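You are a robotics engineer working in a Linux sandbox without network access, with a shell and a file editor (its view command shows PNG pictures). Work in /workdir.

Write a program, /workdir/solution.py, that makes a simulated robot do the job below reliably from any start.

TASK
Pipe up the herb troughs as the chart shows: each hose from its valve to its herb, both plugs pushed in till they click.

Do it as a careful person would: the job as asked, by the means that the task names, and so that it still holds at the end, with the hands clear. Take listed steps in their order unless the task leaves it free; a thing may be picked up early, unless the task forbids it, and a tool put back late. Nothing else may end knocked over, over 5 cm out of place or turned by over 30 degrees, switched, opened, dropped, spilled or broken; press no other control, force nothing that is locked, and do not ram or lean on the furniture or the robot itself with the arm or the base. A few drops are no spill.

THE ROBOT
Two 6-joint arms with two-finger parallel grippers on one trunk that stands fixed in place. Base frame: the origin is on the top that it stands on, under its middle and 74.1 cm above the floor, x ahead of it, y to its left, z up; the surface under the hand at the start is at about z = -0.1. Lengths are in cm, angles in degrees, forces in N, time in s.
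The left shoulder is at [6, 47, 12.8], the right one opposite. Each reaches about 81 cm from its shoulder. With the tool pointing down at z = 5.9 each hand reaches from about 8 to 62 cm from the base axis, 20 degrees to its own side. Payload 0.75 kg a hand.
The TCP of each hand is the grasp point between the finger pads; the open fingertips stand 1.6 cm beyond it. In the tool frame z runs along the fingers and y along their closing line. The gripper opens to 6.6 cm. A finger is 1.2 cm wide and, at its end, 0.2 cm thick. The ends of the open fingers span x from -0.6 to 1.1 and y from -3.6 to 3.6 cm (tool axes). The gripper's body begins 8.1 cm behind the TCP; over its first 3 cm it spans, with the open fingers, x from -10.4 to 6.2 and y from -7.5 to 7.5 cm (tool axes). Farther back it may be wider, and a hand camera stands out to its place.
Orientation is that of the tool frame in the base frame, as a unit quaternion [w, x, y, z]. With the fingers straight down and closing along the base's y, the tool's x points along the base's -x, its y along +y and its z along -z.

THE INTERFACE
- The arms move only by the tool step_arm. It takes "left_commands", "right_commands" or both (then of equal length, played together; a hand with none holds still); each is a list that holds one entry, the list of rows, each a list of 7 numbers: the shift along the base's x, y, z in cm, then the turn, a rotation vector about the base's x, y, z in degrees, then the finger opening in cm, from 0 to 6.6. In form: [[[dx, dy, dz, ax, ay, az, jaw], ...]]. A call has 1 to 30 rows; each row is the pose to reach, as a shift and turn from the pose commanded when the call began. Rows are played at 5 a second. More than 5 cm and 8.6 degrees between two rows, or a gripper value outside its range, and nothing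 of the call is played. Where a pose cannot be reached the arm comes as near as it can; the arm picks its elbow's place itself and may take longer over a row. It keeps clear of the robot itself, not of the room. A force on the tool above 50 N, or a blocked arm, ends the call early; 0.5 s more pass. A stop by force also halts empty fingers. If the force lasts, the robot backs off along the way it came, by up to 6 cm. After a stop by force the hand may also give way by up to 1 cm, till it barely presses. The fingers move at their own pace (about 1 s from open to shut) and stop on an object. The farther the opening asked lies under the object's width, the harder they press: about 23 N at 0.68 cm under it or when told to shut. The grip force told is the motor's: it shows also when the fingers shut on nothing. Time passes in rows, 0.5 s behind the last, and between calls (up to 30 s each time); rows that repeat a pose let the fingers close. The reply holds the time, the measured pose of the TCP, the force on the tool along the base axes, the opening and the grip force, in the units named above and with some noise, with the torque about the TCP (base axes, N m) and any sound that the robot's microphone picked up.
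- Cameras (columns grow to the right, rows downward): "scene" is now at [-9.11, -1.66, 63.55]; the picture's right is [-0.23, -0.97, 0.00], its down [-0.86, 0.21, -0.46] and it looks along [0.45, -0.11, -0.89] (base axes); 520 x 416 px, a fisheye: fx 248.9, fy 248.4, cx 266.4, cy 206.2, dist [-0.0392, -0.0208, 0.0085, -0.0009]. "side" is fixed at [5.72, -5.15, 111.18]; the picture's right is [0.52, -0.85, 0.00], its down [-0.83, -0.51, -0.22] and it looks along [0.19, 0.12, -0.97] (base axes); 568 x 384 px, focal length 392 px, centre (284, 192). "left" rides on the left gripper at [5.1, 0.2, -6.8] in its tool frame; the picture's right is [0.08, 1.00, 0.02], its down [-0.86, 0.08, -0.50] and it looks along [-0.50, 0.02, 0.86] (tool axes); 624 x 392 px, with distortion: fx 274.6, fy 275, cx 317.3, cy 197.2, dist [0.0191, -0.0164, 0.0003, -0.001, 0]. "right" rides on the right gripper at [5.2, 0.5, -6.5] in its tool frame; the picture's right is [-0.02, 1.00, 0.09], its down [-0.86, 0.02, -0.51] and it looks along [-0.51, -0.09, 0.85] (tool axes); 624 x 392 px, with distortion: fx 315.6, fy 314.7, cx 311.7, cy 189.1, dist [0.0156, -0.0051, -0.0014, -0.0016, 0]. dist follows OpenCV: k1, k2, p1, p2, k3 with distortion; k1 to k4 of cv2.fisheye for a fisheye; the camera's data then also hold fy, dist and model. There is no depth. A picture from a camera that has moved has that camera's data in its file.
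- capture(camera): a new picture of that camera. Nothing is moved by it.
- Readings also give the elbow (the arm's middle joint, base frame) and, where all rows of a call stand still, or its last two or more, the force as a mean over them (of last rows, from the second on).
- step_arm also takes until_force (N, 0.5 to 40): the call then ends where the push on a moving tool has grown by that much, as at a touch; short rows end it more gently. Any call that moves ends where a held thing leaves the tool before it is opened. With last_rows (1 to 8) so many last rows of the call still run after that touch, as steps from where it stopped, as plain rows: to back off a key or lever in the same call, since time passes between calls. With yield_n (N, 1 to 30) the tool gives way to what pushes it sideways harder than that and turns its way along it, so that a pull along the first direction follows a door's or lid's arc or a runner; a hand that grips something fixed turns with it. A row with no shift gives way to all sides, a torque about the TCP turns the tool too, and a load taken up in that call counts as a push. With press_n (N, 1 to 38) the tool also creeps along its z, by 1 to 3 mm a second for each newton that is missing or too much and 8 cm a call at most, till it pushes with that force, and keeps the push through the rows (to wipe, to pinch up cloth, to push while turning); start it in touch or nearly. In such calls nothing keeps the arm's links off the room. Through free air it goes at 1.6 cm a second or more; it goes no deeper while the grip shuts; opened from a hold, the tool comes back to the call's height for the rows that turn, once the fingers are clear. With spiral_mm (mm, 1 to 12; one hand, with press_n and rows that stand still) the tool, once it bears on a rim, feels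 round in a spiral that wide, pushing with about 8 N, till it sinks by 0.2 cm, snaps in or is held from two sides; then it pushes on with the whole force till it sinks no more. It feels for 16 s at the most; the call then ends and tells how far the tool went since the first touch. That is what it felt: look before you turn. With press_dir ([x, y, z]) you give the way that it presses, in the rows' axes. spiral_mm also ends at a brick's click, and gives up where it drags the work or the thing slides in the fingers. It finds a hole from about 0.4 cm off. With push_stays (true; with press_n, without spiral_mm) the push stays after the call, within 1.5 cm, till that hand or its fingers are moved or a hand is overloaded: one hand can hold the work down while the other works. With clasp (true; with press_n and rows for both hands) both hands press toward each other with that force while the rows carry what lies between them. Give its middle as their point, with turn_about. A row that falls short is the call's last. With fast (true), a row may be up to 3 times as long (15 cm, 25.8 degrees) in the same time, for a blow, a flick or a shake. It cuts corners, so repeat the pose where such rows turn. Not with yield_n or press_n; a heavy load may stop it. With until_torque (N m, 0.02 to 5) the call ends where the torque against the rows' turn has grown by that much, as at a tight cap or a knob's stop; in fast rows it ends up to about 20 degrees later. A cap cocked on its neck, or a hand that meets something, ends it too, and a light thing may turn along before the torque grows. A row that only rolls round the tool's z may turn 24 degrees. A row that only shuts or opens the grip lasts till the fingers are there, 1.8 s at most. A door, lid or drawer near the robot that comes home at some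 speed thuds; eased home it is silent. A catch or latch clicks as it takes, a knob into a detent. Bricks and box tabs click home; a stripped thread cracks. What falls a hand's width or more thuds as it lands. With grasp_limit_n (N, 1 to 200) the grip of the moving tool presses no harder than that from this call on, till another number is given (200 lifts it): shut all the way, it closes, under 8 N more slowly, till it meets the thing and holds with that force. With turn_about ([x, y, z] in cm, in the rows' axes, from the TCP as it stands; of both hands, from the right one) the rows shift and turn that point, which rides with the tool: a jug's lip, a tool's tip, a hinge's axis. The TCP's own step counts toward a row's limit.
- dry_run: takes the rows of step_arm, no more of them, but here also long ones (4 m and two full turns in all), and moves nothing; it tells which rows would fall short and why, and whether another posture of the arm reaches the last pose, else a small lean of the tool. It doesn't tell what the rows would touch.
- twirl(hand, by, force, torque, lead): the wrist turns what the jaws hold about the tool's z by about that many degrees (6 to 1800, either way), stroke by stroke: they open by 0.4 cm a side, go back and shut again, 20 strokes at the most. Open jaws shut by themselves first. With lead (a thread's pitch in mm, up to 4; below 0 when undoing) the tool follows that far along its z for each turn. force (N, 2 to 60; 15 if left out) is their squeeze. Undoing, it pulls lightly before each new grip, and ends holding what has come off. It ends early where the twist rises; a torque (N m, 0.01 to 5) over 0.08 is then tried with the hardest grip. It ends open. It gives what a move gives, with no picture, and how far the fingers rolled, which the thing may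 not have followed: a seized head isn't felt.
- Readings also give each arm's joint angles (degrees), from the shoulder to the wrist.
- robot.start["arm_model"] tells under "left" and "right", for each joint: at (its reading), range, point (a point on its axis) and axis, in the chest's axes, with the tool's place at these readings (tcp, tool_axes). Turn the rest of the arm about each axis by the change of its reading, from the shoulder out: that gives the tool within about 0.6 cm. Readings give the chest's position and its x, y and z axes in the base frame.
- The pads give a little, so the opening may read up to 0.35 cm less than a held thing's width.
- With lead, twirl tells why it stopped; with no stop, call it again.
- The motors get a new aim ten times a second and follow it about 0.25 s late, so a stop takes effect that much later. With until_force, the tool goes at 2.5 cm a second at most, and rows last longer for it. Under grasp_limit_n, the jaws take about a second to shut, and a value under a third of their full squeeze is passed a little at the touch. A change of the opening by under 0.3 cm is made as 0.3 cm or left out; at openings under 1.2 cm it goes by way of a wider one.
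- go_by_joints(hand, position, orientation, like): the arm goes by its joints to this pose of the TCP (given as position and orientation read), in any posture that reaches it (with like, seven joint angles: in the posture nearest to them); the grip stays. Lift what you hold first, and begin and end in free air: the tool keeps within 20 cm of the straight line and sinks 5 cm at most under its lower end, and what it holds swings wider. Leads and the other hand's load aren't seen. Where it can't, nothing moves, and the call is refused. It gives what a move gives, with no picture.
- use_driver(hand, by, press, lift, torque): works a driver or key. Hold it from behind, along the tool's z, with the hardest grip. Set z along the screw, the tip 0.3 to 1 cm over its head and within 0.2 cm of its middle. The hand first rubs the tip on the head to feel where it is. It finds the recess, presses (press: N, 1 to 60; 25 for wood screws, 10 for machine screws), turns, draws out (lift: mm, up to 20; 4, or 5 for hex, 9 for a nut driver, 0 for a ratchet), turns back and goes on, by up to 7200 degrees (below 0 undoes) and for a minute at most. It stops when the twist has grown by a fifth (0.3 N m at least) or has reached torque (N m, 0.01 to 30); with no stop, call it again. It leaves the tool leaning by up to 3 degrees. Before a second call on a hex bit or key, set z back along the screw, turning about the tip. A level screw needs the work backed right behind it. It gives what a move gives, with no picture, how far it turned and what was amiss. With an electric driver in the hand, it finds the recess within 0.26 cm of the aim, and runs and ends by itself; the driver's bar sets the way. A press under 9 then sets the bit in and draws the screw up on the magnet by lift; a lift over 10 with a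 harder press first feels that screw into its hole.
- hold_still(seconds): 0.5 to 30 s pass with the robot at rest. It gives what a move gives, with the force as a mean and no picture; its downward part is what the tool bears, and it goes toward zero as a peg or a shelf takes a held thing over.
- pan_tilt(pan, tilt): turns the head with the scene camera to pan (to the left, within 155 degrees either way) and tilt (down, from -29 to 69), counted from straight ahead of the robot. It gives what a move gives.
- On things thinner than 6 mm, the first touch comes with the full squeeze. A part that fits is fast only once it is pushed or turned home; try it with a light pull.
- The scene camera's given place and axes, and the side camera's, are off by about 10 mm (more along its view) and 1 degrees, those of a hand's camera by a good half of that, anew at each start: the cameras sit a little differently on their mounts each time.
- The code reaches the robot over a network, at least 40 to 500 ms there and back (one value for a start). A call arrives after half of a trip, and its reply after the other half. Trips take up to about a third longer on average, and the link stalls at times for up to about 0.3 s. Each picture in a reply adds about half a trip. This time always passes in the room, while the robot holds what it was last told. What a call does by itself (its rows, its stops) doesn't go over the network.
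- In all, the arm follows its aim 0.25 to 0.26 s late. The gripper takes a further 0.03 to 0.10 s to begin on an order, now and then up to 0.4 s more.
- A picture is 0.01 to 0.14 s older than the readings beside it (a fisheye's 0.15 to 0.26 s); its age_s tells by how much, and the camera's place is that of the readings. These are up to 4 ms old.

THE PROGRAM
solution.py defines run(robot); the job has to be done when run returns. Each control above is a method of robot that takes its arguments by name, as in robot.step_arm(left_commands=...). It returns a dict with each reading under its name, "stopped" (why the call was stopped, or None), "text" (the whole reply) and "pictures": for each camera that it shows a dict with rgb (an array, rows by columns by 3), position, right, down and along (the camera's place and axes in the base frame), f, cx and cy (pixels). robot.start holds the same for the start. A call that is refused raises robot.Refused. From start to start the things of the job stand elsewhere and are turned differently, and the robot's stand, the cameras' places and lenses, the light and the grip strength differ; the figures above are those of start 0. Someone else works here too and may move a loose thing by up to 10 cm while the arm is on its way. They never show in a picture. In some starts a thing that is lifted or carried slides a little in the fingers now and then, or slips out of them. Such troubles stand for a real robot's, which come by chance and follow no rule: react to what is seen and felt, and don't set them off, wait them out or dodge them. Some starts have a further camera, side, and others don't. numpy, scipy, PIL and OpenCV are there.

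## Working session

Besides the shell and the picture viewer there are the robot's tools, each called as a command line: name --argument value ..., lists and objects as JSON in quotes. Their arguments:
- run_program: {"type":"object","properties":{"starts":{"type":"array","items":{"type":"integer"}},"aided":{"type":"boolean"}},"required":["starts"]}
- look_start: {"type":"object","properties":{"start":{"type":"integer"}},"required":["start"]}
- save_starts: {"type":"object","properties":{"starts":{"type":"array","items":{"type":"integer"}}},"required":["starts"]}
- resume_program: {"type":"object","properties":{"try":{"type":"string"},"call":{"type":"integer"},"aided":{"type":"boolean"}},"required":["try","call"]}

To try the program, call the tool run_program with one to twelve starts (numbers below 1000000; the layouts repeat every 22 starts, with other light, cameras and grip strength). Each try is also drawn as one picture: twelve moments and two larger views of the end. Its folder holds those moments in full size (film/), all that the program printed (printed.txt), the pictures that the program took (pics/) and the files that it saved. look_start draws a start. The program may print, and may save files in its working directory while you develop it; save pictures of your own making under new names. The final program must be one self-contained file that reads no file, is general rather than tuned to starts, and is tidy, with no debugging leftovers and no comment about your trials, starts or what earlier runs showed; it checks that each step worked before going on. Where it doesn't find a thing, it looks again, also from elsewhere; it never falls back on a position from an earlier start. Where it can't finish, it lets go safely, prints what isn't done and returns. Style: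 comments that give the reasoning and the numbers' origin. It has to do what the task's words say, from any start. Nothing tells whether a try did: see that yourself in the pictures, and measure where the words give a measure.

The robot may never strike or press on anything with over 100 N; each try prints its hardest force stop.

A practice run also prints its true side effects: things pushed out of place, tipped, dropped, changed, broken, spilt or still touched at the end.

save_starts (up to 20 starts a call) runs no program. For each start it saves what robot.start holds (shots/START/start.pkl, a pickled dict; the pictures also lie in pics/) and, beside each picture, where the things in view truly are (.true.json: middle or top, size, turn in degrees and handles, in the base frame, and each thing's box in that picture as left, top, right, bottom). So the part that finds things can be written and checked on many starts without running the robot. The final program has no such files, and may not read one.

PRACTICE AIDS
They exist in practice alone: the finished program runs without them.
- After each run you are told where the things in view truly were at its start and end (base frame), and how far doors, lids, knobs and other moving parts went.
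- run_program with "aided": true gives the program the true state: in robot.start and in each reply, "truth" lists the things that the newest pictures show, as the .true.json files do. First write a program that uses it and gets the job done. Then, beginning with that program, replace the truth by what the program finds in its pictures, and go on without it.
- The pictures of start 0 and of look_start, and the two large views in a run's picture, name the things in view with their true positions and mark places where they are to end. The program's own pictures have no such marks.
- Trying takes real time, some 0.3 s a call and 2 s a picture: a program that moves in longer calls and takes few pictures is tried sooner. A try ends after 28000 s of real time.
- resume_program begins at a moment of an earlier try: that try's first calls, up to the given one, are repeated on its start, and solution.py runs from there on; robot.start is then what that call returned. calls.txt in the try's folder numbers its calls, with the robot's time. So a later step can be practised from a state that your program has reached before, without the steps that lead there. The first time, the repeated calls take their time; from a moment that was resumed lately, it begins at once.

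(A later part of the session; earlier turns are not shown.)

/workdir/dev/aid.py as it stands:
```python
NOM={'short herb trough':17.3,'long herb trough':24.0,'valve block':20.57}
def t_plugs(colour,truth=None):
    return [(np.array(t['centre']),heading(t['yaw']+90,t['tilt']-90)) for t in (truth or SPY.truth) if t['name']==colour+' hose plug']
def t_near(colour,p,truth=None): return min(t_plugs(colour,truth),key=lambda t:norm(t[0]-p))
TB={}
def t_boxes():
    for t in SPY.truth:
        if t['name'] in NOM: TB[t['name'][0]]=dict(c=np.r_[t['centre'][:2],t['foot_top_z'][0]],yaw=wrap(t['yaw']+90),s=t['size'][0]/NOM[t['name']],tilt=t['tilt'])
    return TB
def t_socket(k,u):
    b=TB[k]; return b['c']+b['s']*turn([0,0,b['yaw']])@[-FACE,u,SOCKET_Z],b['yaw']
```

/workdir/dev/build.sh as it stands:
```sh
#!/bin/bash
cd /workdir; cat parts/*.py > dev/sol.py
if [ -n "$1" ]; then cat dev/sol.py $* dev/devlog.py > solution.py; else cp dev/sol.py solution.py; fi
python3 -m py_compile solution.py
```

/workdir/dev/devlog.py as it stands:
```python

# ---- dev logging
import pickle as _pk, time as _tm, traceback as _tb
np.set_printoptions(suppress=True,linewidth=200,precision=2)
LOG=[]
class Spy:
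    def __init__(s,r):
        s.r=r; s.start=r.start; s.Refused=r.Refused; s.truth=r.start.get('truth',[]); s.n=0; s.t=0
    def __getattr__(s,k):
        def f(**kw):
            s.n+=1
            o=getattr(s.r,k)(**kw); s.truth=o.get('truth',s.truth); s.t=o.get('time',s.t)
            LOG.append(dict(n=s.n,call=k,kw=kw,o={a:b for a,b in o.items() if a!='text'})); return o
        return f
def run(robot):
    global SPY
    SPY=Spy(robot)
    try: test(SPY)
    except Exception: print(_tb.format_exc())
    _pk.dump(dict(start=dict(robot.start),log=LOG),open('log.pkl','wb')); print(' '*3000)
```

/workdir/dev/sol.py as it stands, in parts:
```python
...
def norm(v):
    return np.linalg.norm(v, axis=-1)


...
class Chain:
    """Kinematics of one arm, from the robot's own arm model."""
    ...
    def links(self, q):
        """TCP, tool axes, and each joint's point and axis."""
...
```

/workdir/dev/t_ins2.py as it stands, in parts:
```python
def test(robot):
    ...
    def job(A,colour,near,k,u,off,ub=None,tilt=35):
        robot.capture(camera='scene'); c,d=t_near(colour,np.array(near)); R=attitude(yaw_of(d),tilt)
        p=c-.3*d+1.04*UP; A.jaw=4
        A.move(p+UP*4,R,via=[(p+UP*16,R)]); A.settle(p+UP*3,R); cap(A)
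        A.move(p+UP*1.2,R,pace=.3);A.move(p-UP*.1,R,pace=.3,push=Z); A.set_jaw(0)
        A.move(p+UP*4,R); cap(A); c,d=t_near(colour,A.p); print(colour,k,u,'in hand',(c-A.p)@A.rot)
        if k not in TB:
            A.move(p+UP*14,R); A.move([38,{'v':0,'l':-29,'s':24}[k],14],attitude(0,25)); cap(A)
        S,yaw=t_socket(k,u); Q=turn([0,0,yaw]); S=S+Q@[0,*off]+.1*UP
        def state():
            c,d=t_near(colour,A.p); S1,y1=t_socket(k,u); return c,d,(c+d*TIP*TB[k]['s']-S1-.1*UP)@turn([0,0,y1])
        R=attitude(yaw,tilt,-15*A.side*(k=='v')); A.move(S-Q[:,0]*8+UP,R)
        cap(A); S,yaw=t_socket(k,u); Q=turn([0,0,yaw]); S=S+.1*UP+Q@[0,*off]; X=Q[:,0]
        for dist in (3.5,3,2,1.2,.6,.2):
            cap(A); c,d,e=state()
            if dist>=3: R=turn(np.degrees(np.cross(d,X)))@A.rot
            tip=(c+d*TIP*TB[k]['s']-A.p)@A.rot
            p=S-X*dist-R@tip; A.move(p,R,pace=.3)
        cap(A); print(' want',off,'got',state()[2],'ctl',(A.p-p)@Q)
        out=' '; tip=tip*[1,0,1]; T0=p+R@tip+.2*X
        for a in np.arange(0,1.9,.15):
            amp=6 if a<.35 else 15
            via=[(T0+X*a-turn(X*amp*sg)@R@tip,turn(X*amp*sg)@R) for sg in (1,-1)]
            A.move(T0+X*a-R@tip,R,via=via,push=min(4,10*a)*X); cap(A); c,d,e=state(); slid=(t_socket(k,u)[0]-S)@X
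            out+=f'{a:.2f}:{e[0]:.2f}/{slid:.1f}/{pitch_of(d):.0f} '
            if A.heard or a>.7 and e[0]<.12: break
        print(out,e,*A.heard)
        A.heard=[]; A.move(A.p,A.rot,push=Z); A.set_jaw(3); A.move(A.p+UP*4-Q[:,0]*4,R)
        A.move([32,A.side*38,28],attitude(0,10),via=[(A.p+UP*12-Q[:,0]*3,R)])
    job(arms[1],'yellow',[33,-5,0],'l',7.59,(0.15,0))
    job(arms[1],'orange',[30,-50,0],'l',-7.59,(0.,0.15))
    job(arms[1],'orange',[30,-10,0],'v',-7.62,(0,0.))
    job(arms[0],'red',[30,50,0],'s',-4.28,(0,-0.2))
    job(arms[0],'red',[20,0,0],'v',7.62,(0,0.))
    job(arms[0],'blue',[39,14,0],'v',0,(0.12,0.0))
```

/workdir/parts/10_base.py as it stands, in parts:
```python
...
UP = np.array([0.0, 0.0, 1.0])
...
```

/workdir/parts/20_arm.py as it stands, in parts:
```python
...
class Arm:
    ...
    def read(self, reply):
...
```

```bash
cd /workdir && for f in runs/018_start*; do sed 's/ \+$//; s/  */ /g; s/0\././g' $f/printed.txt ; done
```

```text
yellow l 7.59 in hand [.25 .99 .81]
 want (.15, 0) got [-.22 .15 -.03] ctl [-.07 -.03 -.05]
 .00:-.09/-.0/3 .15:.18/-.0/5 .30:.30/-.0/5 .45:.49/-.0/5 .60:.59/-.0/5 .75:.69/-.0/4 .90:.79/-.0/3 1.05:.68/.2/3 1.20:.87/.2/3 [.87 .02 .05] snap
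orange l -7.59 in hand [.11 .34 1.22]
 want (.0, .15) got [-.25 .04 .13] ctl [-.05 .03 -. ]
 .00:-.04/.0/0 .15:.16/.0/-1 .30:.37/.0/-2 .45:.57/.0/-4 .60:.69/.0/-2 .75:.79/.0/-2 .90:.98/.0/-2 [ .98 -.01 -.06] snap
orange v -7.62 in hand [.47 1.22 .92]
 want (0, .0) got [-.09 .04 .03] ctl [.04 .02 .02]
 .00:.01/.0/1 .15:.20/.0/1 .30:.50/.0/1 .45:.57/.2/1 .60:.57/.4/1 .75:.53/.7/1 .90:.63/.7/1 1.05:.60/.9/1 1.20:.69/1.0/1 1.35:.79/1.1/1 1.50:.66/1.4/1 1.65:.76/1.4/1 1.80:.85/1.5/0 [ .85 -.11 .03] snap
red s -4.28 in hand [ .37 -.94 1.12]
 want (0, -.2) got [-.06 -. -.18] ctl [ .07 -.01 .01]
 .00:-.06/.0/0 .15:.14/.0/0 .30:.43/.0/1 .45:.53/.0/1 .60:.63/.0/1 .75:.84/.0/1 [ .84 -.03 -.04] snap
red v 7.62 in hand [ .09 -.42 1.07]
 want (0, .0) got [-.27 -.02 -.07] ctl [-.05 -.01 .01]
 .00:.03/.0/1 .15:.23/.0/1 .30:.42/.0/1 .45:.40/.2/1 .60:.50/.4/1 .75:.46/.7/1 .90:.33/.9/1 1.05:.43/.9/1 1.20:.53/1.1/1 1.35:.50/1.3/1 1.50:.50/1.5/1 1.65:.46/1.7/1 1.80:.46/1.8/1 [ .46 -.01 -.03]
blue v 0 in hand [ .35 -.76 .98]
 want (.12, .0) got [-.2 .07 .03] ctl [-.07 . .01]
 .00:.00/-.0/1 .15:.10/-.0/1 .30:.40/-.0/2 .45:.50/-.0/1 .60:.70/.1/1 .75:.80/.1/1 .90:.90/.2/2 [ .9 -.01 .01] snap

yellow l 7.59 in hand [.15 1.05 1.1 ]
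 want (.15, 0) got [-.22 .15 .03] ctl [.03 .04 .04]
 .00:-.09/-.0/0 .15:.19/-.0/0 .30:.31/-.0/0 .45:.50/-.0/0 .60:.60/-.0/0 .75:.70/-.0/0 .90:.91/-.0/0 1.05:1.01/-.0/-1 [ 1.01 .08 -.02] snap
orange l -7.59 in hand [.17 .38 1.11]
 want (.0, .15) got [-.15 .01 .23] ctl [.04 .09 . ]
 .00:-.23/.0/0 .15:-.04/.0/2 .30:.26/.0/-1 .45:.46/.0/-2 .60:.55/.0/-2 .75:.67/.0/-2 .90:.77/.0/-2 [ .77 .02 -.06] snap
orange v -7.62 in hand [.51 1.23 1.23]
 want (0, .0) got [-.29 .04 .03] ctl [-.01 -.02 .06]
 .00:.01/.0/1 .15:.10/.0/1 .30:.41/.0/0 .45:.50/.0/-1 .60:.70/.0/-1 .75:.81/.0/0 .90:.90/.0/-1 [ .9 -.12 -.01] snap
red s -4.28 in hand [ .37 -.82 1.1 ]
 want (0, -.2) got [-.16 .01 -.18] ctl [ .02 -.03 .04]
 .00:-.05/.0/1 .15:.14/.0/1 .30:.33/.0/1 .45:.53/.0/1 .60:.63/.0/1 .75:.73/.0/1 .90:.94/.0/1 [ .94 -. -.04] snap
red v 7.62 in hand [ .24 -.4 1.19]
 want (0, .0) got [-.19 -.04 .07] ctl [-.02 -.1 -.02]
 .00:.00/.0/1 .15:.30/.0/1 .30:.41/.0/0 .45:.50/.0/-1 .60:.61/.0/0 .75:.81/.0/0 .90:.81/.1/0 [ .81 -.04 .03] snap
blue v 0 in hand [ .21 -.83 1.04]
 want (.12, .0) got [-.29 .1 .03] ctl [-.04 .02 .01]
 .00:-.19/.0/0 .15:.00/.0/1 .30:.21/.0/1 .45:.50/-.1/1 .60:.61/-.1/0 .75:.81/-.1/1 .90:1.01/-.1/1 [ 1.01 . -.03] snap
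```

```bash
cd /workdir && python3 - <<'E'
s=open('dev/t_ins2.py').read()
s=s.replace("push=min(4,10*a)*X)","push=min(4,10*a)*X-UP*V*(a>.4))").replace("ub=None","V=0")
a=s.index("    job(arms[1],'yellow'")
s=s[:a]+'''    job(arms[0],'red',[20,0,0],'v',7.62,(0,0.),4)
    job(arms[1],'orange',[30,-10,0],'v',-7.62,(0,0.),7)
    job(arms[0],'yellow',[36,5,0],'v',3.81,(0.3,0.0),4)
    job(arms[1],'white',[32,-12,0],'v',-3.81,(0.,0.3),4)
    job(arms[1],'orange',[30,-50,0],'l',-7.59,(0.3,0.),4)
    job(arms[0],'red',[30,50,0],'s',-4.28,(0,-0.35),4)
'''
open('dev/t_ins3.py','w').write(s)
E
dev/build.sh dev/aid.py dev/t_ins3.py
```

```text
(no output)
```

run_program --starts '[24,90]' --aided true

```text
start 24: the program ran to its end; ended at 93 s after 70 calls; force stops 1, the hardest at 59 N; side effects: drip orange hose a is still touched; picture: runs/019_start24/film.png
truly, at the start (base frame, cm): drip hose with red plugs middle [15.0, 21.9, -0.2]; red hose plug middle [26.4, 28.2, 0.0], turned -84.0 degrees; red hose plug middle [27.1, 15.8, 0.1], turned -100.0 degrees; drip hose with blue plugs middle [26.5, 14.4, -0.3]; blue hose plug middle [36.8, 18.5, 0.0], turned -91.0 degrees; blue hose plug middle [39.1, 14.4, 0.0], turned -69.0 degrees; drip hose with yellow plugs middle [23.2, 3.3, -0.3]; yellow hose plug middle [35.9, 5.2, 0.0], turned -107.0 degrees; yellow hose plug middle [33.4, -4.7, 0.0], turned -105.0 degrees; drip hose with white plugs middle [27.8, -24.6, -0.2]; white hose plug middle [33.0, -11.9, 0.0], turned -48.0 degrees; white hose plug middle [42.9, -26.9, 0.0], turned -71.0 degrees; drip hose with orange plugs middle [25.5, -38.7, -0.3]; orange hose plug middle [32.2, -25.9, 0.0], turned -54.0 degrees; orange hose plug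 middle [39.4, -41.0, 0.0], turned -71.0 degrees; long herb trough middle [51.7, -29.0, 6.0], turned -101.0 degrees
truly, at the end (base frame, cm): drip hose with red plugs middle [31.0, 8.3, 1.1]; red hose plug middle [28.0, 23.2, 0.1], turned -17.0 degrees; red hose plug middle [47.9, 8.1, 3.9], turned -88.0 degrees; drip hose with blue plugs middle [26.6, 14.4, -0.3]; blue hose plug middle [37.0, 18.6, 0.0], turned -91.0 degrees; blue hose plug middle [39.1, 14.4, 0.0], turned -70.0 degrees; drip hose with yellow plugs middle [23.2, 3.3, -0.3]; yellow hose plug middle [35.9, 5.2, 0.0], turned -107.0 degrees; yellow hose plug middle [33.4, -4.7, 0.0], turned -105.0 degrees; drip hose with white plugs middle [26.3, -30.8, 0.0]; white hose plug middle [32.2, -19.6, 0.0], turned -54.0 degrees; drip hose with orange plugs middle [25.9, -46.5, -0.3]; orange hose plug middle [27.8, -33.5, 0.1], turned -29.0 degrees; orange hose plug middle [38.5, -40.9, 0.0], turned -45.0 degrees; long herb trough middle [51.7, -29.0, 6.0], turned -101.0 degrees; short herb trough middle [53.7, 23.7, 5.7], turned -82.0 degrees

start 90: the program ran to its end; ended at 420 s after 280 calls; force stops 0; side effects: none; picture: runs/019_start90/film.png
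truly, at the start (base frame, cm): drip hose with red plugs middle [15.0, 21.9, -0.2]; red hose plug middle [26.4, 28.2, 0.0], turned -84.0 degrees; red hose plug middle [27.1, 16.2, 0.1], turned -97.0 degrees; drip hose with blue plugs middle [26.5, 14.4, -0.3]; blue hose plug middle [36.8, 18.5, 0.0], turned -91.0 degrees; blue hose plug middle [39.1, 14.4, 0.0], turned -69.0 degrees; drip hose with yellow plugs middle [23.2, 3.3, -0.3]; yellow hose plug middle [35.9, 5.2, 0.0], turned -107.0 degrees; yellow hose plug middle [33.4, -4.7, 0.0], turned -105.0 degrees; drip hose with white plugs middle [27.8, -24.6, -0.2]; white hose plug middle [33.1, -11.8, 0.0], turned -48.0 degrees; white hose plug middle [42.8, -26.9, 0.0], turned -71.0 degrees; drip hose with orange plugs middle [25.5, -38.7, -0.3]; orange hose plug middle [32.2, -25.9, 0.0], turned -54.0 degrees; orange hose plug middle [39.4, -41.0, 0.0], turned -71.0 degrees; valve block middle [53.9, 0.4, 4.1], turned -90.0 degrees
truly, at the end (base frame, cm): drip hose with red plugs middle [41.9, 3.7, 3.0]; red hose plug middle [41.0, 14.6, 0.2], turned -19.0 degrees; red hose plug middle [47.9, 8.2, 3.9], turned -91.0 degrees; drip hose with blue plugs middle [26.9, 14.8, -0.3]; blue hose plug middle [38.5, 16.4, 0.0], turned -101.0 degrees; drip hose with yellow plugs middle [30.5, 3.5, -0.3]; yellow hose plug middle [40.6, -1.6, 0.0], turned -140.0 degrees; yellow hose plug middle [39.6, -4.3, 0.0], turned -110.0 degrees; drip hose with white plugs middle [39.2, -11.7, 0.8]; white hose plug middle [47.9, -3.5, 3.9], turned -88.0 degrees; white hose plug middle [52.8, -14.9, 0.0], turned -71.0 degrees; drip hose with orange plugs middle [36.7, -18.9, 1.6]; orange hose plug middle [44.3, -35.4, 3.9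], turned -101.0 degrees; long herb trough middle [51.7, -29.0, 6.0], turned -101.0 degrees; short herb trough middle [53.7, 23.7, 5.7], turned -82.0 degrees
```

```bash
cd /workdir && for f in runs/019_start*; do sed 's/ \+$//; s/  */ /g; s/0\././g' $f/printed.txt ; done
```

```text
red v 7.62 in hand [ .35 -1. 1.09]
 want (0, .0) got [-.09 .1 .13] ctl [ .06 -.01 .05]
 .00:.01/.0/0 .15:.21/.0/0 .30:.40/.0/1 .45:.40/.0/1 .60:.50/.0/1 .75:.60/.0/1 .90:.70/.0/1 1.05:.90/.0/2 1.20:.90/.1/2 [ .9 -. .01] snap
orange v -7.62 in hand [.54 1.39 1.54]
Traceback (most recent call last):
 File "solution.py", line 474, in run
 try: test(SPY)
 ~~~~^^^^^
 File "solution.py", line 452, in test
 job(arms[1],'orange',[30,-10,0],'v',-7.62,(0,.),7)
 ~~~^^^^^^^^^^^^^^^^^^^^^^^^^^^^^^^^^^^^^^^^^^^^^^^^
 File "solution.py", line 439, in job
 p=S-X*dist-R@tip; A.move(p,R,pace=.3)
 ~~~~~~^^^^^^^^^^^^^
 File "solution.py", line 243, in move
 self.command(rows)
 ~~~~~~~~~~~~^^^^^^
 File "solution.py", line 217, in command
 raise Setback(f"the {self.name} arm {reply['stopped']}")
<run_path>.Setback: the right arm stopped in row 5 (right hand): the force on the tool passed its limit at 59 N (the readings are from after the stop); the commanded pose is now the measured one


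red v 7.62 in hand [ .29 -1.04 1.15]
 want (0, .0) got [-.19 -.04 .13] ctl [ .04 -.11 .12]
 .00:-.09/.0/0 .15:.11/.0/0 .30:.31/.0/0 .45:.41/.0/0 .60:.51/.0/0 .75:.61/-.1/1 .90:.70/-.1/2 1.05:.80/-.1/3 1.20:.80/.0/3 1.35:.90/.0/3 [ .9 -.04 .05] snap
orange v -7.62 in hand [.18 1. 1.75]
 want (0, .0) got [-.19 .1 .13] ctl [.03 .07 .08]
 .00:-.04/.0/10 .15:.04/.0/12 .30:.24/.0/12 .45:-.20/.0/22 .60:-.10/.0/22 .75:-.22/.1/23 [-.22 -.96 -1.77]
yellow v 3.81 in hand [ .39 -1.15 1.08]
 want (.3, .0) got [-.3 .19 .07] ctl [ .01 -.15 .04]
 .00:-.20/.0/1 .15:-.10/.0/-1 .30:.10/.0/-1 .45:-.20/.0/4 .60:-.20/.0/3 .75:-.20/.0/4 [-.2 .39 -1.01]
white v -3.81 in hand [-.02 1.37 1.07]
 want (.0, .3) got [-.09 .17 .23] ctl [ .08 .11 -.1 ]
 .00:.00/.0/1 .15:.11/.0/0 .30:.31/.0/0 .45:.50/.0/2 .60:.60/.0/2 .75:.60/.0/2 .90:.70/.0/2 1.05:.80/.0/2 1.20:.90/.0/2 [.9 .07 .01] snap
orange l -7.59 in hand [.26 .56 1.07]
 want (.3, .0) got [-.21 .3 -.12] ctl [ . .07 -.14]
 .00:-.07/.0/-1 .15:.14/.0/-1 .30:.34/.0/-1 .45:.55/.0/0 .60:.55/.0/1 .75:.65/.0/1 .90:.75/.0/2 1.05:.75/.0/2 1.20:.97/.0/2 [.97 .02 .01] snap
red s -4.28 in hand [ .43 -.13 1.25]
 want (0, -.35) got [-.26 .02 -.38] ctl [-.03 .01 -. ]
 .00:-.17/.0/0 .15:-.20/.0/0 .30:-.13/.0/0 .45:-.15/.0/-1 .60:-.16/.0/-1 .75:-.17/.0/-1 [-.17 -.05 -1.52]
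```

```bash
cd /workdir
python3 - <<'E'
import sys,pickle; sys.path.insert(0,'dev')
from sol import *
np.set_printoptions(suppress=True,linewidth=200,precision=2)
for f in ('018_start24','018_start46','019_start90'):
  L=pickle.load(open(f'runs/{f}/log.pkl','rb'))['log']; prev=None; print(f)
  for e in L:
    if e['call']!='capture': last=e['o']; continue
    n=e['kw']['camera']
    if n=='scene' or last[n+'_opening']>2: continue
    p=np.array(last[n+'_position']); w,x,y,z=last[n+'_orientation']; R=Rotation.from_quat([x,y,z,w]).as_matrix()
    c=min([np.array(t['centre']) for t in e['o']['truth'] if t['name'].endswith('plug')],key=lambda c:norm(c-p))
    if prev is None or norm(p-prev)>7: print(n[0],p,c-p,(c-p)@R,(np.array(e['o']['pictures'][n]['position'])-p)@R,np.array(last[n+'_joint angles']).round()); prev=p
E
```

```text
018_start24
r [33.19 -4.78  4.22] [ 0.51  0.88 -0.82] [0.25 0.99 0.81] [ 4.98  0.61 -6.23] [ 70.  34.   0.  84. -39.  66. 103.]
r [ 37.95 -29.    14.23] [ 0.65  0.7  -0.93] [-0.19  0.7   1.12] [ 5.    0.7  -6.22] [ 38.  -8.   0. 120. -20.  50.  48.]
r [ 40.91 -18.8    5.11] [ 0.49  1.1  -0.81] [0.23 1.17 0.82] [ 5.01  0.66 -6.26] [ 52.  17.   0. 110. -46.  45.  94.]
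r [ 39.32 -40.92   5.15] [ 0.48  0.52 -1.05] [0.11 0.34 1.22] [ 5.    0.66 -6.25] [  6.  -8.   0. 145.  43.  11. -53.]
r [ 37.86 -34.03   5.14] [ 0.54  1.03 -0.94] [0.28 1.13 0.94] [ 5.01  0.66 -6.22] [ 37.  -2.   0. 138. -55.  32.  94.]
r [ 30.92 -23.5    5.11] [-0.72  1.   -1.01] [0.47 1.22 0.92] [ 5.03  0.7  -6.21] [ 44.  -7.   0. 144.  -2.   8.   4.]
r [41.16 -7.34  4.83] [-0.86  1.44 -0.93] [1.44 1.14 0.55] [ 5.02  0.62 -6.23] [ 56.  25.   0. 100. -44.  31.  95.]
r [48.1  -8.88  4.73] [-0.7   1.48 -0.83] [1.34 1.15 0.5 ] [ 5.01  0.67 -6.25] [ 49.  30.   0.  90. -37.  33.  85.]
l [26.17 28.3   4.93] [ 0.43 -0.9  -1.13] [ 0.37 -0.94  1.12] [ 4.79  0.23 -6.35] [ 66.  -9.   0. 146. -52.  44. 111.]
l [41.72 17.51  4.75] [ 0.58 -0.91 -0.95] [ 0.18 -0.98  1.03] [ 4.76  0.27 -6.34] [ 52.  19.   0. 108. -46.  44.  91.]
l [28.95 10.97  5.03] [-0.15 -0.67 -0.93] [ 0.09 -0.42  1.07] [ 4.76  0.23 -6.34] [ 55.   7.   0. 126.  24.  14. -31.]
l [41.41  7.23  4.75] [-0.41 -1.23 -0.85] [ 1.04 -0.95  0.65] [ 4.74  0.25 -6.34] [ 57.  26.   0.  97. -43.  35.  97.]
l [48.3   9.25  4.71] [-0.2  -1.25 -0.81] [ 0.97 -0.95  0.63] [ 4.73  0.26 -6.34] [ 50.  31.   0.  90. -45.  36.  96.]
l [38.54 13.28  4.71] [ 0.56 -0.58 -1.01] [ 0.35 -0.76  0.98] [ 4.76  0.25 -6.37] [ 60.  27.   0.  95. -40.  61. 105.]
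l [43.23  1.28  5.03] [ 0.27 -1.28 -0.93] [ 0.47 -0.99  1.17] [ 4.75  0.24 -6.36] [ 58.  34.   0.  82. -37.  38.  86.]
018_start46
r [32.95 -4.79  4.89] [ 0.75  0.89 -0.99] [0.15 1.05 1.1 ] [ 4.47  0.22 -6.13] [ 71.  32.   0.  85. -39.  65. 102.]
r [ 37.9  -28.99  14.63] [ 1.    0.69 -1.03] [-0.46  0.69  1.36] [ 4.49  0.22 -6.1 ] [ 38.  -8.   0. 119. -20.  50.  48.]
r [ 40.75 -19.11   4.44] [ 0.75  1.01 -1.04] [0.13 1.14 1.16] [ 4.5   0.21 -6.12] [ 52.  18.   0. 111. -46.  44.  94.]
r [ 39.35 -41.12   5.11] [ 0.35  0.52 -1.01] [0.17 0.38 1.11] [ 4.48  0.19 -6.13] [  6.  -7.   0. 144.  40.  12. -51.]
r [ 37.69 -34.21   5.09] [ 0.41  1.01 -0.89] [0.33 1.07 0.85] [ 4.52  0.23 -6.1 ] [ 36.  -3.   0. 139. -54.  31.  92.]
r [ 31.9  -25.83   4.99] [-0.3   1.23 -1.29] [0.51 1.23 1.23] [ 4.5   0.24 -6.14] [ 46.  -8.   0. 145. -48.  14.  63.]
r [41.13 -7.23  4.93] [-0.33  1.63 -1.13] [1.15 1.28 1.05] [ 4.51  0.21 -6.12] [ 56.  24.   0. 100. -44.  31.  95.]
r [48.   -8.92  5.12] [-0.2   1.42 -1.12] [1.   1.08 1.08] [ 4.49  0.22 -6.12] [ 48.  30.   0.  89. -30.  33.  76.]
l [26.09 28.38  4.62] [ 0.41 -0.78 -1.12] [ 0.37 -0.82  1.1 ] [ 4.78 -0.03 -6.43] [ 66.  -8.   0. 146. -52.  44. 112.]
l [41.58 17.64  5.03] [ 0.52 -0.94 -1.03] [ 0.28 -1.01  1.06] [ 4.79 -0.06 -6.41] [ 52.  19.   0. 108. -46.  44.  91.]
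l [28.06 11.01  5.51] [-0.16 -0.61 -1.11] [ 0.24 -0.4   1.19] [ 4.79 -0.02 -6.46] [ 56.   5.   0. 127.  25.  14. -32.]
l [41.11  7.98  4.96] [-0.51 -1.28 -1.06] [ 1.2  -0.96  0.82] [ 4.79 -0.04 -6.43] [ 56.  24.   0. 101. -44.  30.  94.]
l [48.04  9.46  4.89] [-0.34 -1.36 -0.89] [ 1.08 -1.05  0.7 ] [ 4.79  0.   -6.45] [ 49.  29.   0.  93. -44.  31.  91.]
l [38.37 14.08  5.08] [ 0.73 -0.58 -0.98] [ 0.21 -0.83  1.04] [ 4.81 -0.02 -6.43] [ 60.  25.   0.  97. -41.  61. 105.]
l [41.36  0.76  4.85] [ 0.34 -1.26 -0.95] [ 0.43 -0.98  1.21] [ 4.78 -0.05 -6.44] [ 60.  34.   0.  83. -38.  39.  90.]
019_start90
l [26.91 16.1   5.09] [ 0.29 -1.1  -1.09] [ 0.29 -1.04  1.15] [ 5.34  0.22 -6.39] [ 72.   6.   0. 127. -50.  42. 102.]
l [37.89  0.15 13.57] [ 0.71 -0.75 -1.07] [-0.2  -0.76  1.27] [ 5.34  0.2  -6.38] [ 63.  36.   0.  57. -23.  76.  67.]
l [41.55  8.06  4.77] [ 0.25 -1.26 -0.87] [ 0.47 -1.01  1.08] [ 5.35  0.22 -6.4 ] [ 56.  24.   0. 100. -44.  31.  94.]
r [ 31.63 -26.11   5.74] [ 0.07  1.31 -1.54] [0.18 1.   1.75] [ 5.68  0.55 -6.79] [ 40. -10.   0. 145.  -9.  12.  12.]
r [40.93 -7.3   5.08] [-0.03  1.8  -1.38] [1.05 1.36 1.48] [ 5.71  0.57 -6.79] [ 56.  24.   0. 100. -43.  30.  94.]
l [35.62  5.3   5.6 ] [-0.02 -1.2  -1.1 ] [ 0.39 -1.15  1.08] [ 5.35  0.2  -6.39] [ 64.  23.   0.  99. -42.  40.  77.]
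l [43.53  5.75  5.05] [ 0.07 -1.25 -1.05] [ 0.8  -0.92  1.08] [ 5.36  0.2  -6.36] [ 56.  30.   0.  90. -39.  38.  94.]
r [ 33.65 -12.09   4.78] [-0.15  1.49 -0.88] [-0.02  1.37  1.07] [ 5.7   0.59 -6.81] [ 59.  12.   0. 120. -42.  24.  64.]
r [41.56 -3.83  4.76] [-0.06  1.53 -0.76] [0.72 1.28 0.88] [ 5.69  0.54 -6.82] [ 58.  30.   0.  92. -43.  35.  95.]
r [ 41.13 -23.44   4.93] [ 0.67 -0.16 -1.03] [0.26 0.56 1.07] [ 5.73  0.56 -6.81] [ 48.  29.   0.  90. -32.  79. 127.]
r [ 37.72 -33.75   5.44] [ 0.78  0.95 -0.94] [0.05 1.08 1.1 ] [ 5.71  0.58 -6.86] [ 37.  -3.   0. 138. -52.  32.  90.]
l [33.22 18.82  5.17] [ 0.08  0.38 -1.27] [ 0.43 -0.13  1.25] [ 5.35  0.2  -6.37] [ 54.  34.   0.  81. -16.  96. 154.]
l [41.43 17.71  4.59] [ 0.27 -0.91 -0.89] [ 0.4  -0.94  0.81] [ 5.35  0.2  -6.39] [ 52.  19.   0. 108. -46.  44.  92.]
```

```bash
cd /workdir && python3 - <<'E'
import sys,pickle; sys.path.insert(0,'dev')
from sol import *
np.set_printoptions(suppress=True,linewidth=200,precision=1)
V,TR,m=pickle.load(open('dev/ba.pkl','rb'))
for s in TR:
  st=pickle.load(open(f'shots/{s}/start.pkl','rb'))
  for n in('left','right'):
    C=Chain(st['arm_model'][n],np.array(st['chest position'])); A=[];b=[];A0=[];X=[]
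    for v in V:
        if v['s']!=s or v['n']!=n or len(v['m'])<4: continue
        t,R,P,ax=C.links(v['q']); J=np.vstack([np.radians(np.cross(ax,t-P).T),ax.T]); W=np.linalg.cholesky(np.linalg.inv(v['cov']+np.diag([.01]*3+[.04]*3))).T
        cam=np.vstack([np.c_[R,np.zeros((3,3))],np.c_[np.zeros((3,3)),R]])
        A.append(W@np.c_[J,cam]); b.append(W@v['x']); A0.append(W@np.c_[np.eye(6),cam]); X.append(v['x'])
    if len(A)<4: continue
    out=f'{s} {n[0]} {len(A)}'
    for M,pr in((A,[.3]*6),(A0,[1]*3+[.3]*3)):
        M=np.vstack(M+[np.diag(pr+[2]*3+[1.5]*3)]); y=np.r_[np.concatenate(b),np.zeros(12)]; c=np.linalg.lstsq(M,y,rcond=None)[0]; out+=f' {c[:6]} r={(M@c-y).std():.2f}'
    print(out)
E
```

```text
0 l 5 [-1.3 -0.4 -0.2  3.8  0.1 -0.9] r=0.99 [-0.2 -0.7 -0.5 -6.3  2.7  1. ] r=1.79
0 r 6 [ 0.7 -0.4 -0.5 -0.2 -1.5 -0. ] r=0.66 [ 0.4  1.5  0.4  2.3 -3.2 -0.4] r=1.39
4 l 7 [-0.3 -0.1  0.   1.5 -0.8 -0.2] r=0.47 [ 0.1 -0.4  0.1 -1.2  1.4  0.7] r=0.77
4 r 6 [-3.4  2.9 -3.7  1.7  5.2 -3.4] r=2.29 [ 0.5 -1.1  0.3 -1.1  3.1 -1.2] r=3.30
6 l 7 [-0.6  0.1  0.1  1.   2.5 -2.6] r=0.65 [-0.3  1.3  0.2  2.8  4.4 -1.2] r=1.51
9 l 5 [-0.3 -0.1  0.3  0.9 -1.2  0.2] r=0.33 [-0.4 -0.1 -0.3 -1.5  0.7  0.1] r=0.45
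9 r 5 [ 1.  -0.3  0.2 -2.5 -1.2 -1.6] r=0.45 [-0.7 -0.1  0.5  0.  -1.5  4.3] r=0.67
11 l 8 [-0.1 -0.1  0.4  0.5 -0.8 -0.6] r=0.36 [ 0.1 -0.2 -0.3 -0.6  0.6 -0.4] r=0.43
13 l 6 [-0.4 -0.4 -0.4  2.5 -1.1  3.4] r=0.57 [-0.1 -0.9 -0.3 -3.8  2.3  3.2] r=0.88
17 l 6 [ 1.2 -1.3  0.7 -2.1 -1.6  1.3] r=3.80 [-0.3 -0.9  0.2 -0.  -3.4 -0.1] r=3.82
```

```bash
cd /workdir && ls && cat dev/build.sh && cat parts/10_base.py
```

```text
__pycache__
dev
parts
pics
runs
shots
solution.py
start0
view
#!/bin/bash
cd /workdir; cat parts/*.py > dev/sol.py
if [ -n "$1" ]; then cat dev/sol.py $* dev/devlog.py > solution.py; else cp dev/sol.py solution.py; fi
python3 -m py_compile solution.py
import itertools

import cv2
import numpy as np
from scipy import ndimage
from scipy.optimize import least_squares, linear_sum_assignment
from scipy.spatial.transform import Rotation

# ---------------------------------------------------------------------------
# Dimensions (cm), measured on rectified pictures of the parts. All parts share
# one size factor of a few percent, which is estimated while surveying.
# ---------------------------------------------------------------------------
BODY_R, BODY_HALF = 0.715, 1.325    # the plug's coloured barrel
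SPIGOT_R, TIP = 0.25, 2.275         # TIP: barrel's middle to the spigot's end
SPIGOT = TIP - BODY_HALF
SLEEVE_R, SLEEVE_END_R = 0.45, 0.33  # the black sleeve, as long as the spigot
HOSE_R = 0.25
SOCKET_Z, LABEL_Z = 4.5, 6.95       # above the table, on all three boxes
RING_R, DISC_R = 0.385, 0.975       # a socket's grey ring; a trough's black disc
LABEL_HALF = (2.8, 0.75)
FACE = 4.62                         # a box's middle to its front face

UP = np.array([0.0, 0.0, 1.0])
TOOL_DOWN = np.diag([-1.0, 1.0, -1.0])
FINGER_END = 1.6                    # fingertips beyond the TCP
JAW_OPEN = 6.6


class Setback(Exception):
    """A step did not work; the caller makes the hand safe and tries anew."""


def turn(vector):
    """Rotation matrix of a rotation vector in degrees."""
    return cv2.Rodrigues(np.radians(np.asarray(vector, float)))[0]


def turn_of(matrix):
    return np.degrees(Rotation.from_matrix(matrix).as_rotvec())


def square_up(matrix):
    """The rotation nearest to a matrix of rounded axes."""
    u, _, vt = np.linalg.svd(matrix)
    return u @ vt


def norm(v):
    return np.linalg.norm(v, axis=-1)


def unit(v):
    return v / (norm(v)[..., None] + 1e-12)


def wrap(angle):
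    return (angle + 180.0) % 360.0 - 180.0


def heading(yaw, pitch=0.0):
    yaw, pitch = np.radians(yaw), np.radians(pitch)
    return np.array([np.cos(yaw) * np.cos(pitch), np.sin(yaw) * np.cos(pitch), np.sin(pitch)])


def yaw_of(v):
    return np.degrees(np.arctan2(v[1], v[0]))


def pitch_of(v):
    return np.degrees(np.arctan2(v[2], norm(v[:2])))


def attitude(yaw, tilt, roll=0.0):
    """Tool axes for a level plug that points along yaw: the fingers lean
    forward by tilt, and the whole hand is rolled about the plug."""
    return turn([0, 0, yaw]) @ turn([roll, 0, 0]) @ turn([0, -tilt, 0]) @ TOOL_DOWN


def between(poses, cm, degrees):
    """Poses after the first, on straight lines through the others, at most that far apart."""
    steps = []
    for (p0, r0), (p1, r1) in zip(poses, poses[1:]):
        shift, spin = np.subtract(p1, p0), turn_of(r1 @ r0.T)
        n = max(1, int(np.ceil(max(norm(shift) / cm, norm(spin) / degrees))))
        steps += [(p0 + shift * k / n, turn(spin * k / n) @ r0) for k in range(1, n + 1)]
    return steps
```

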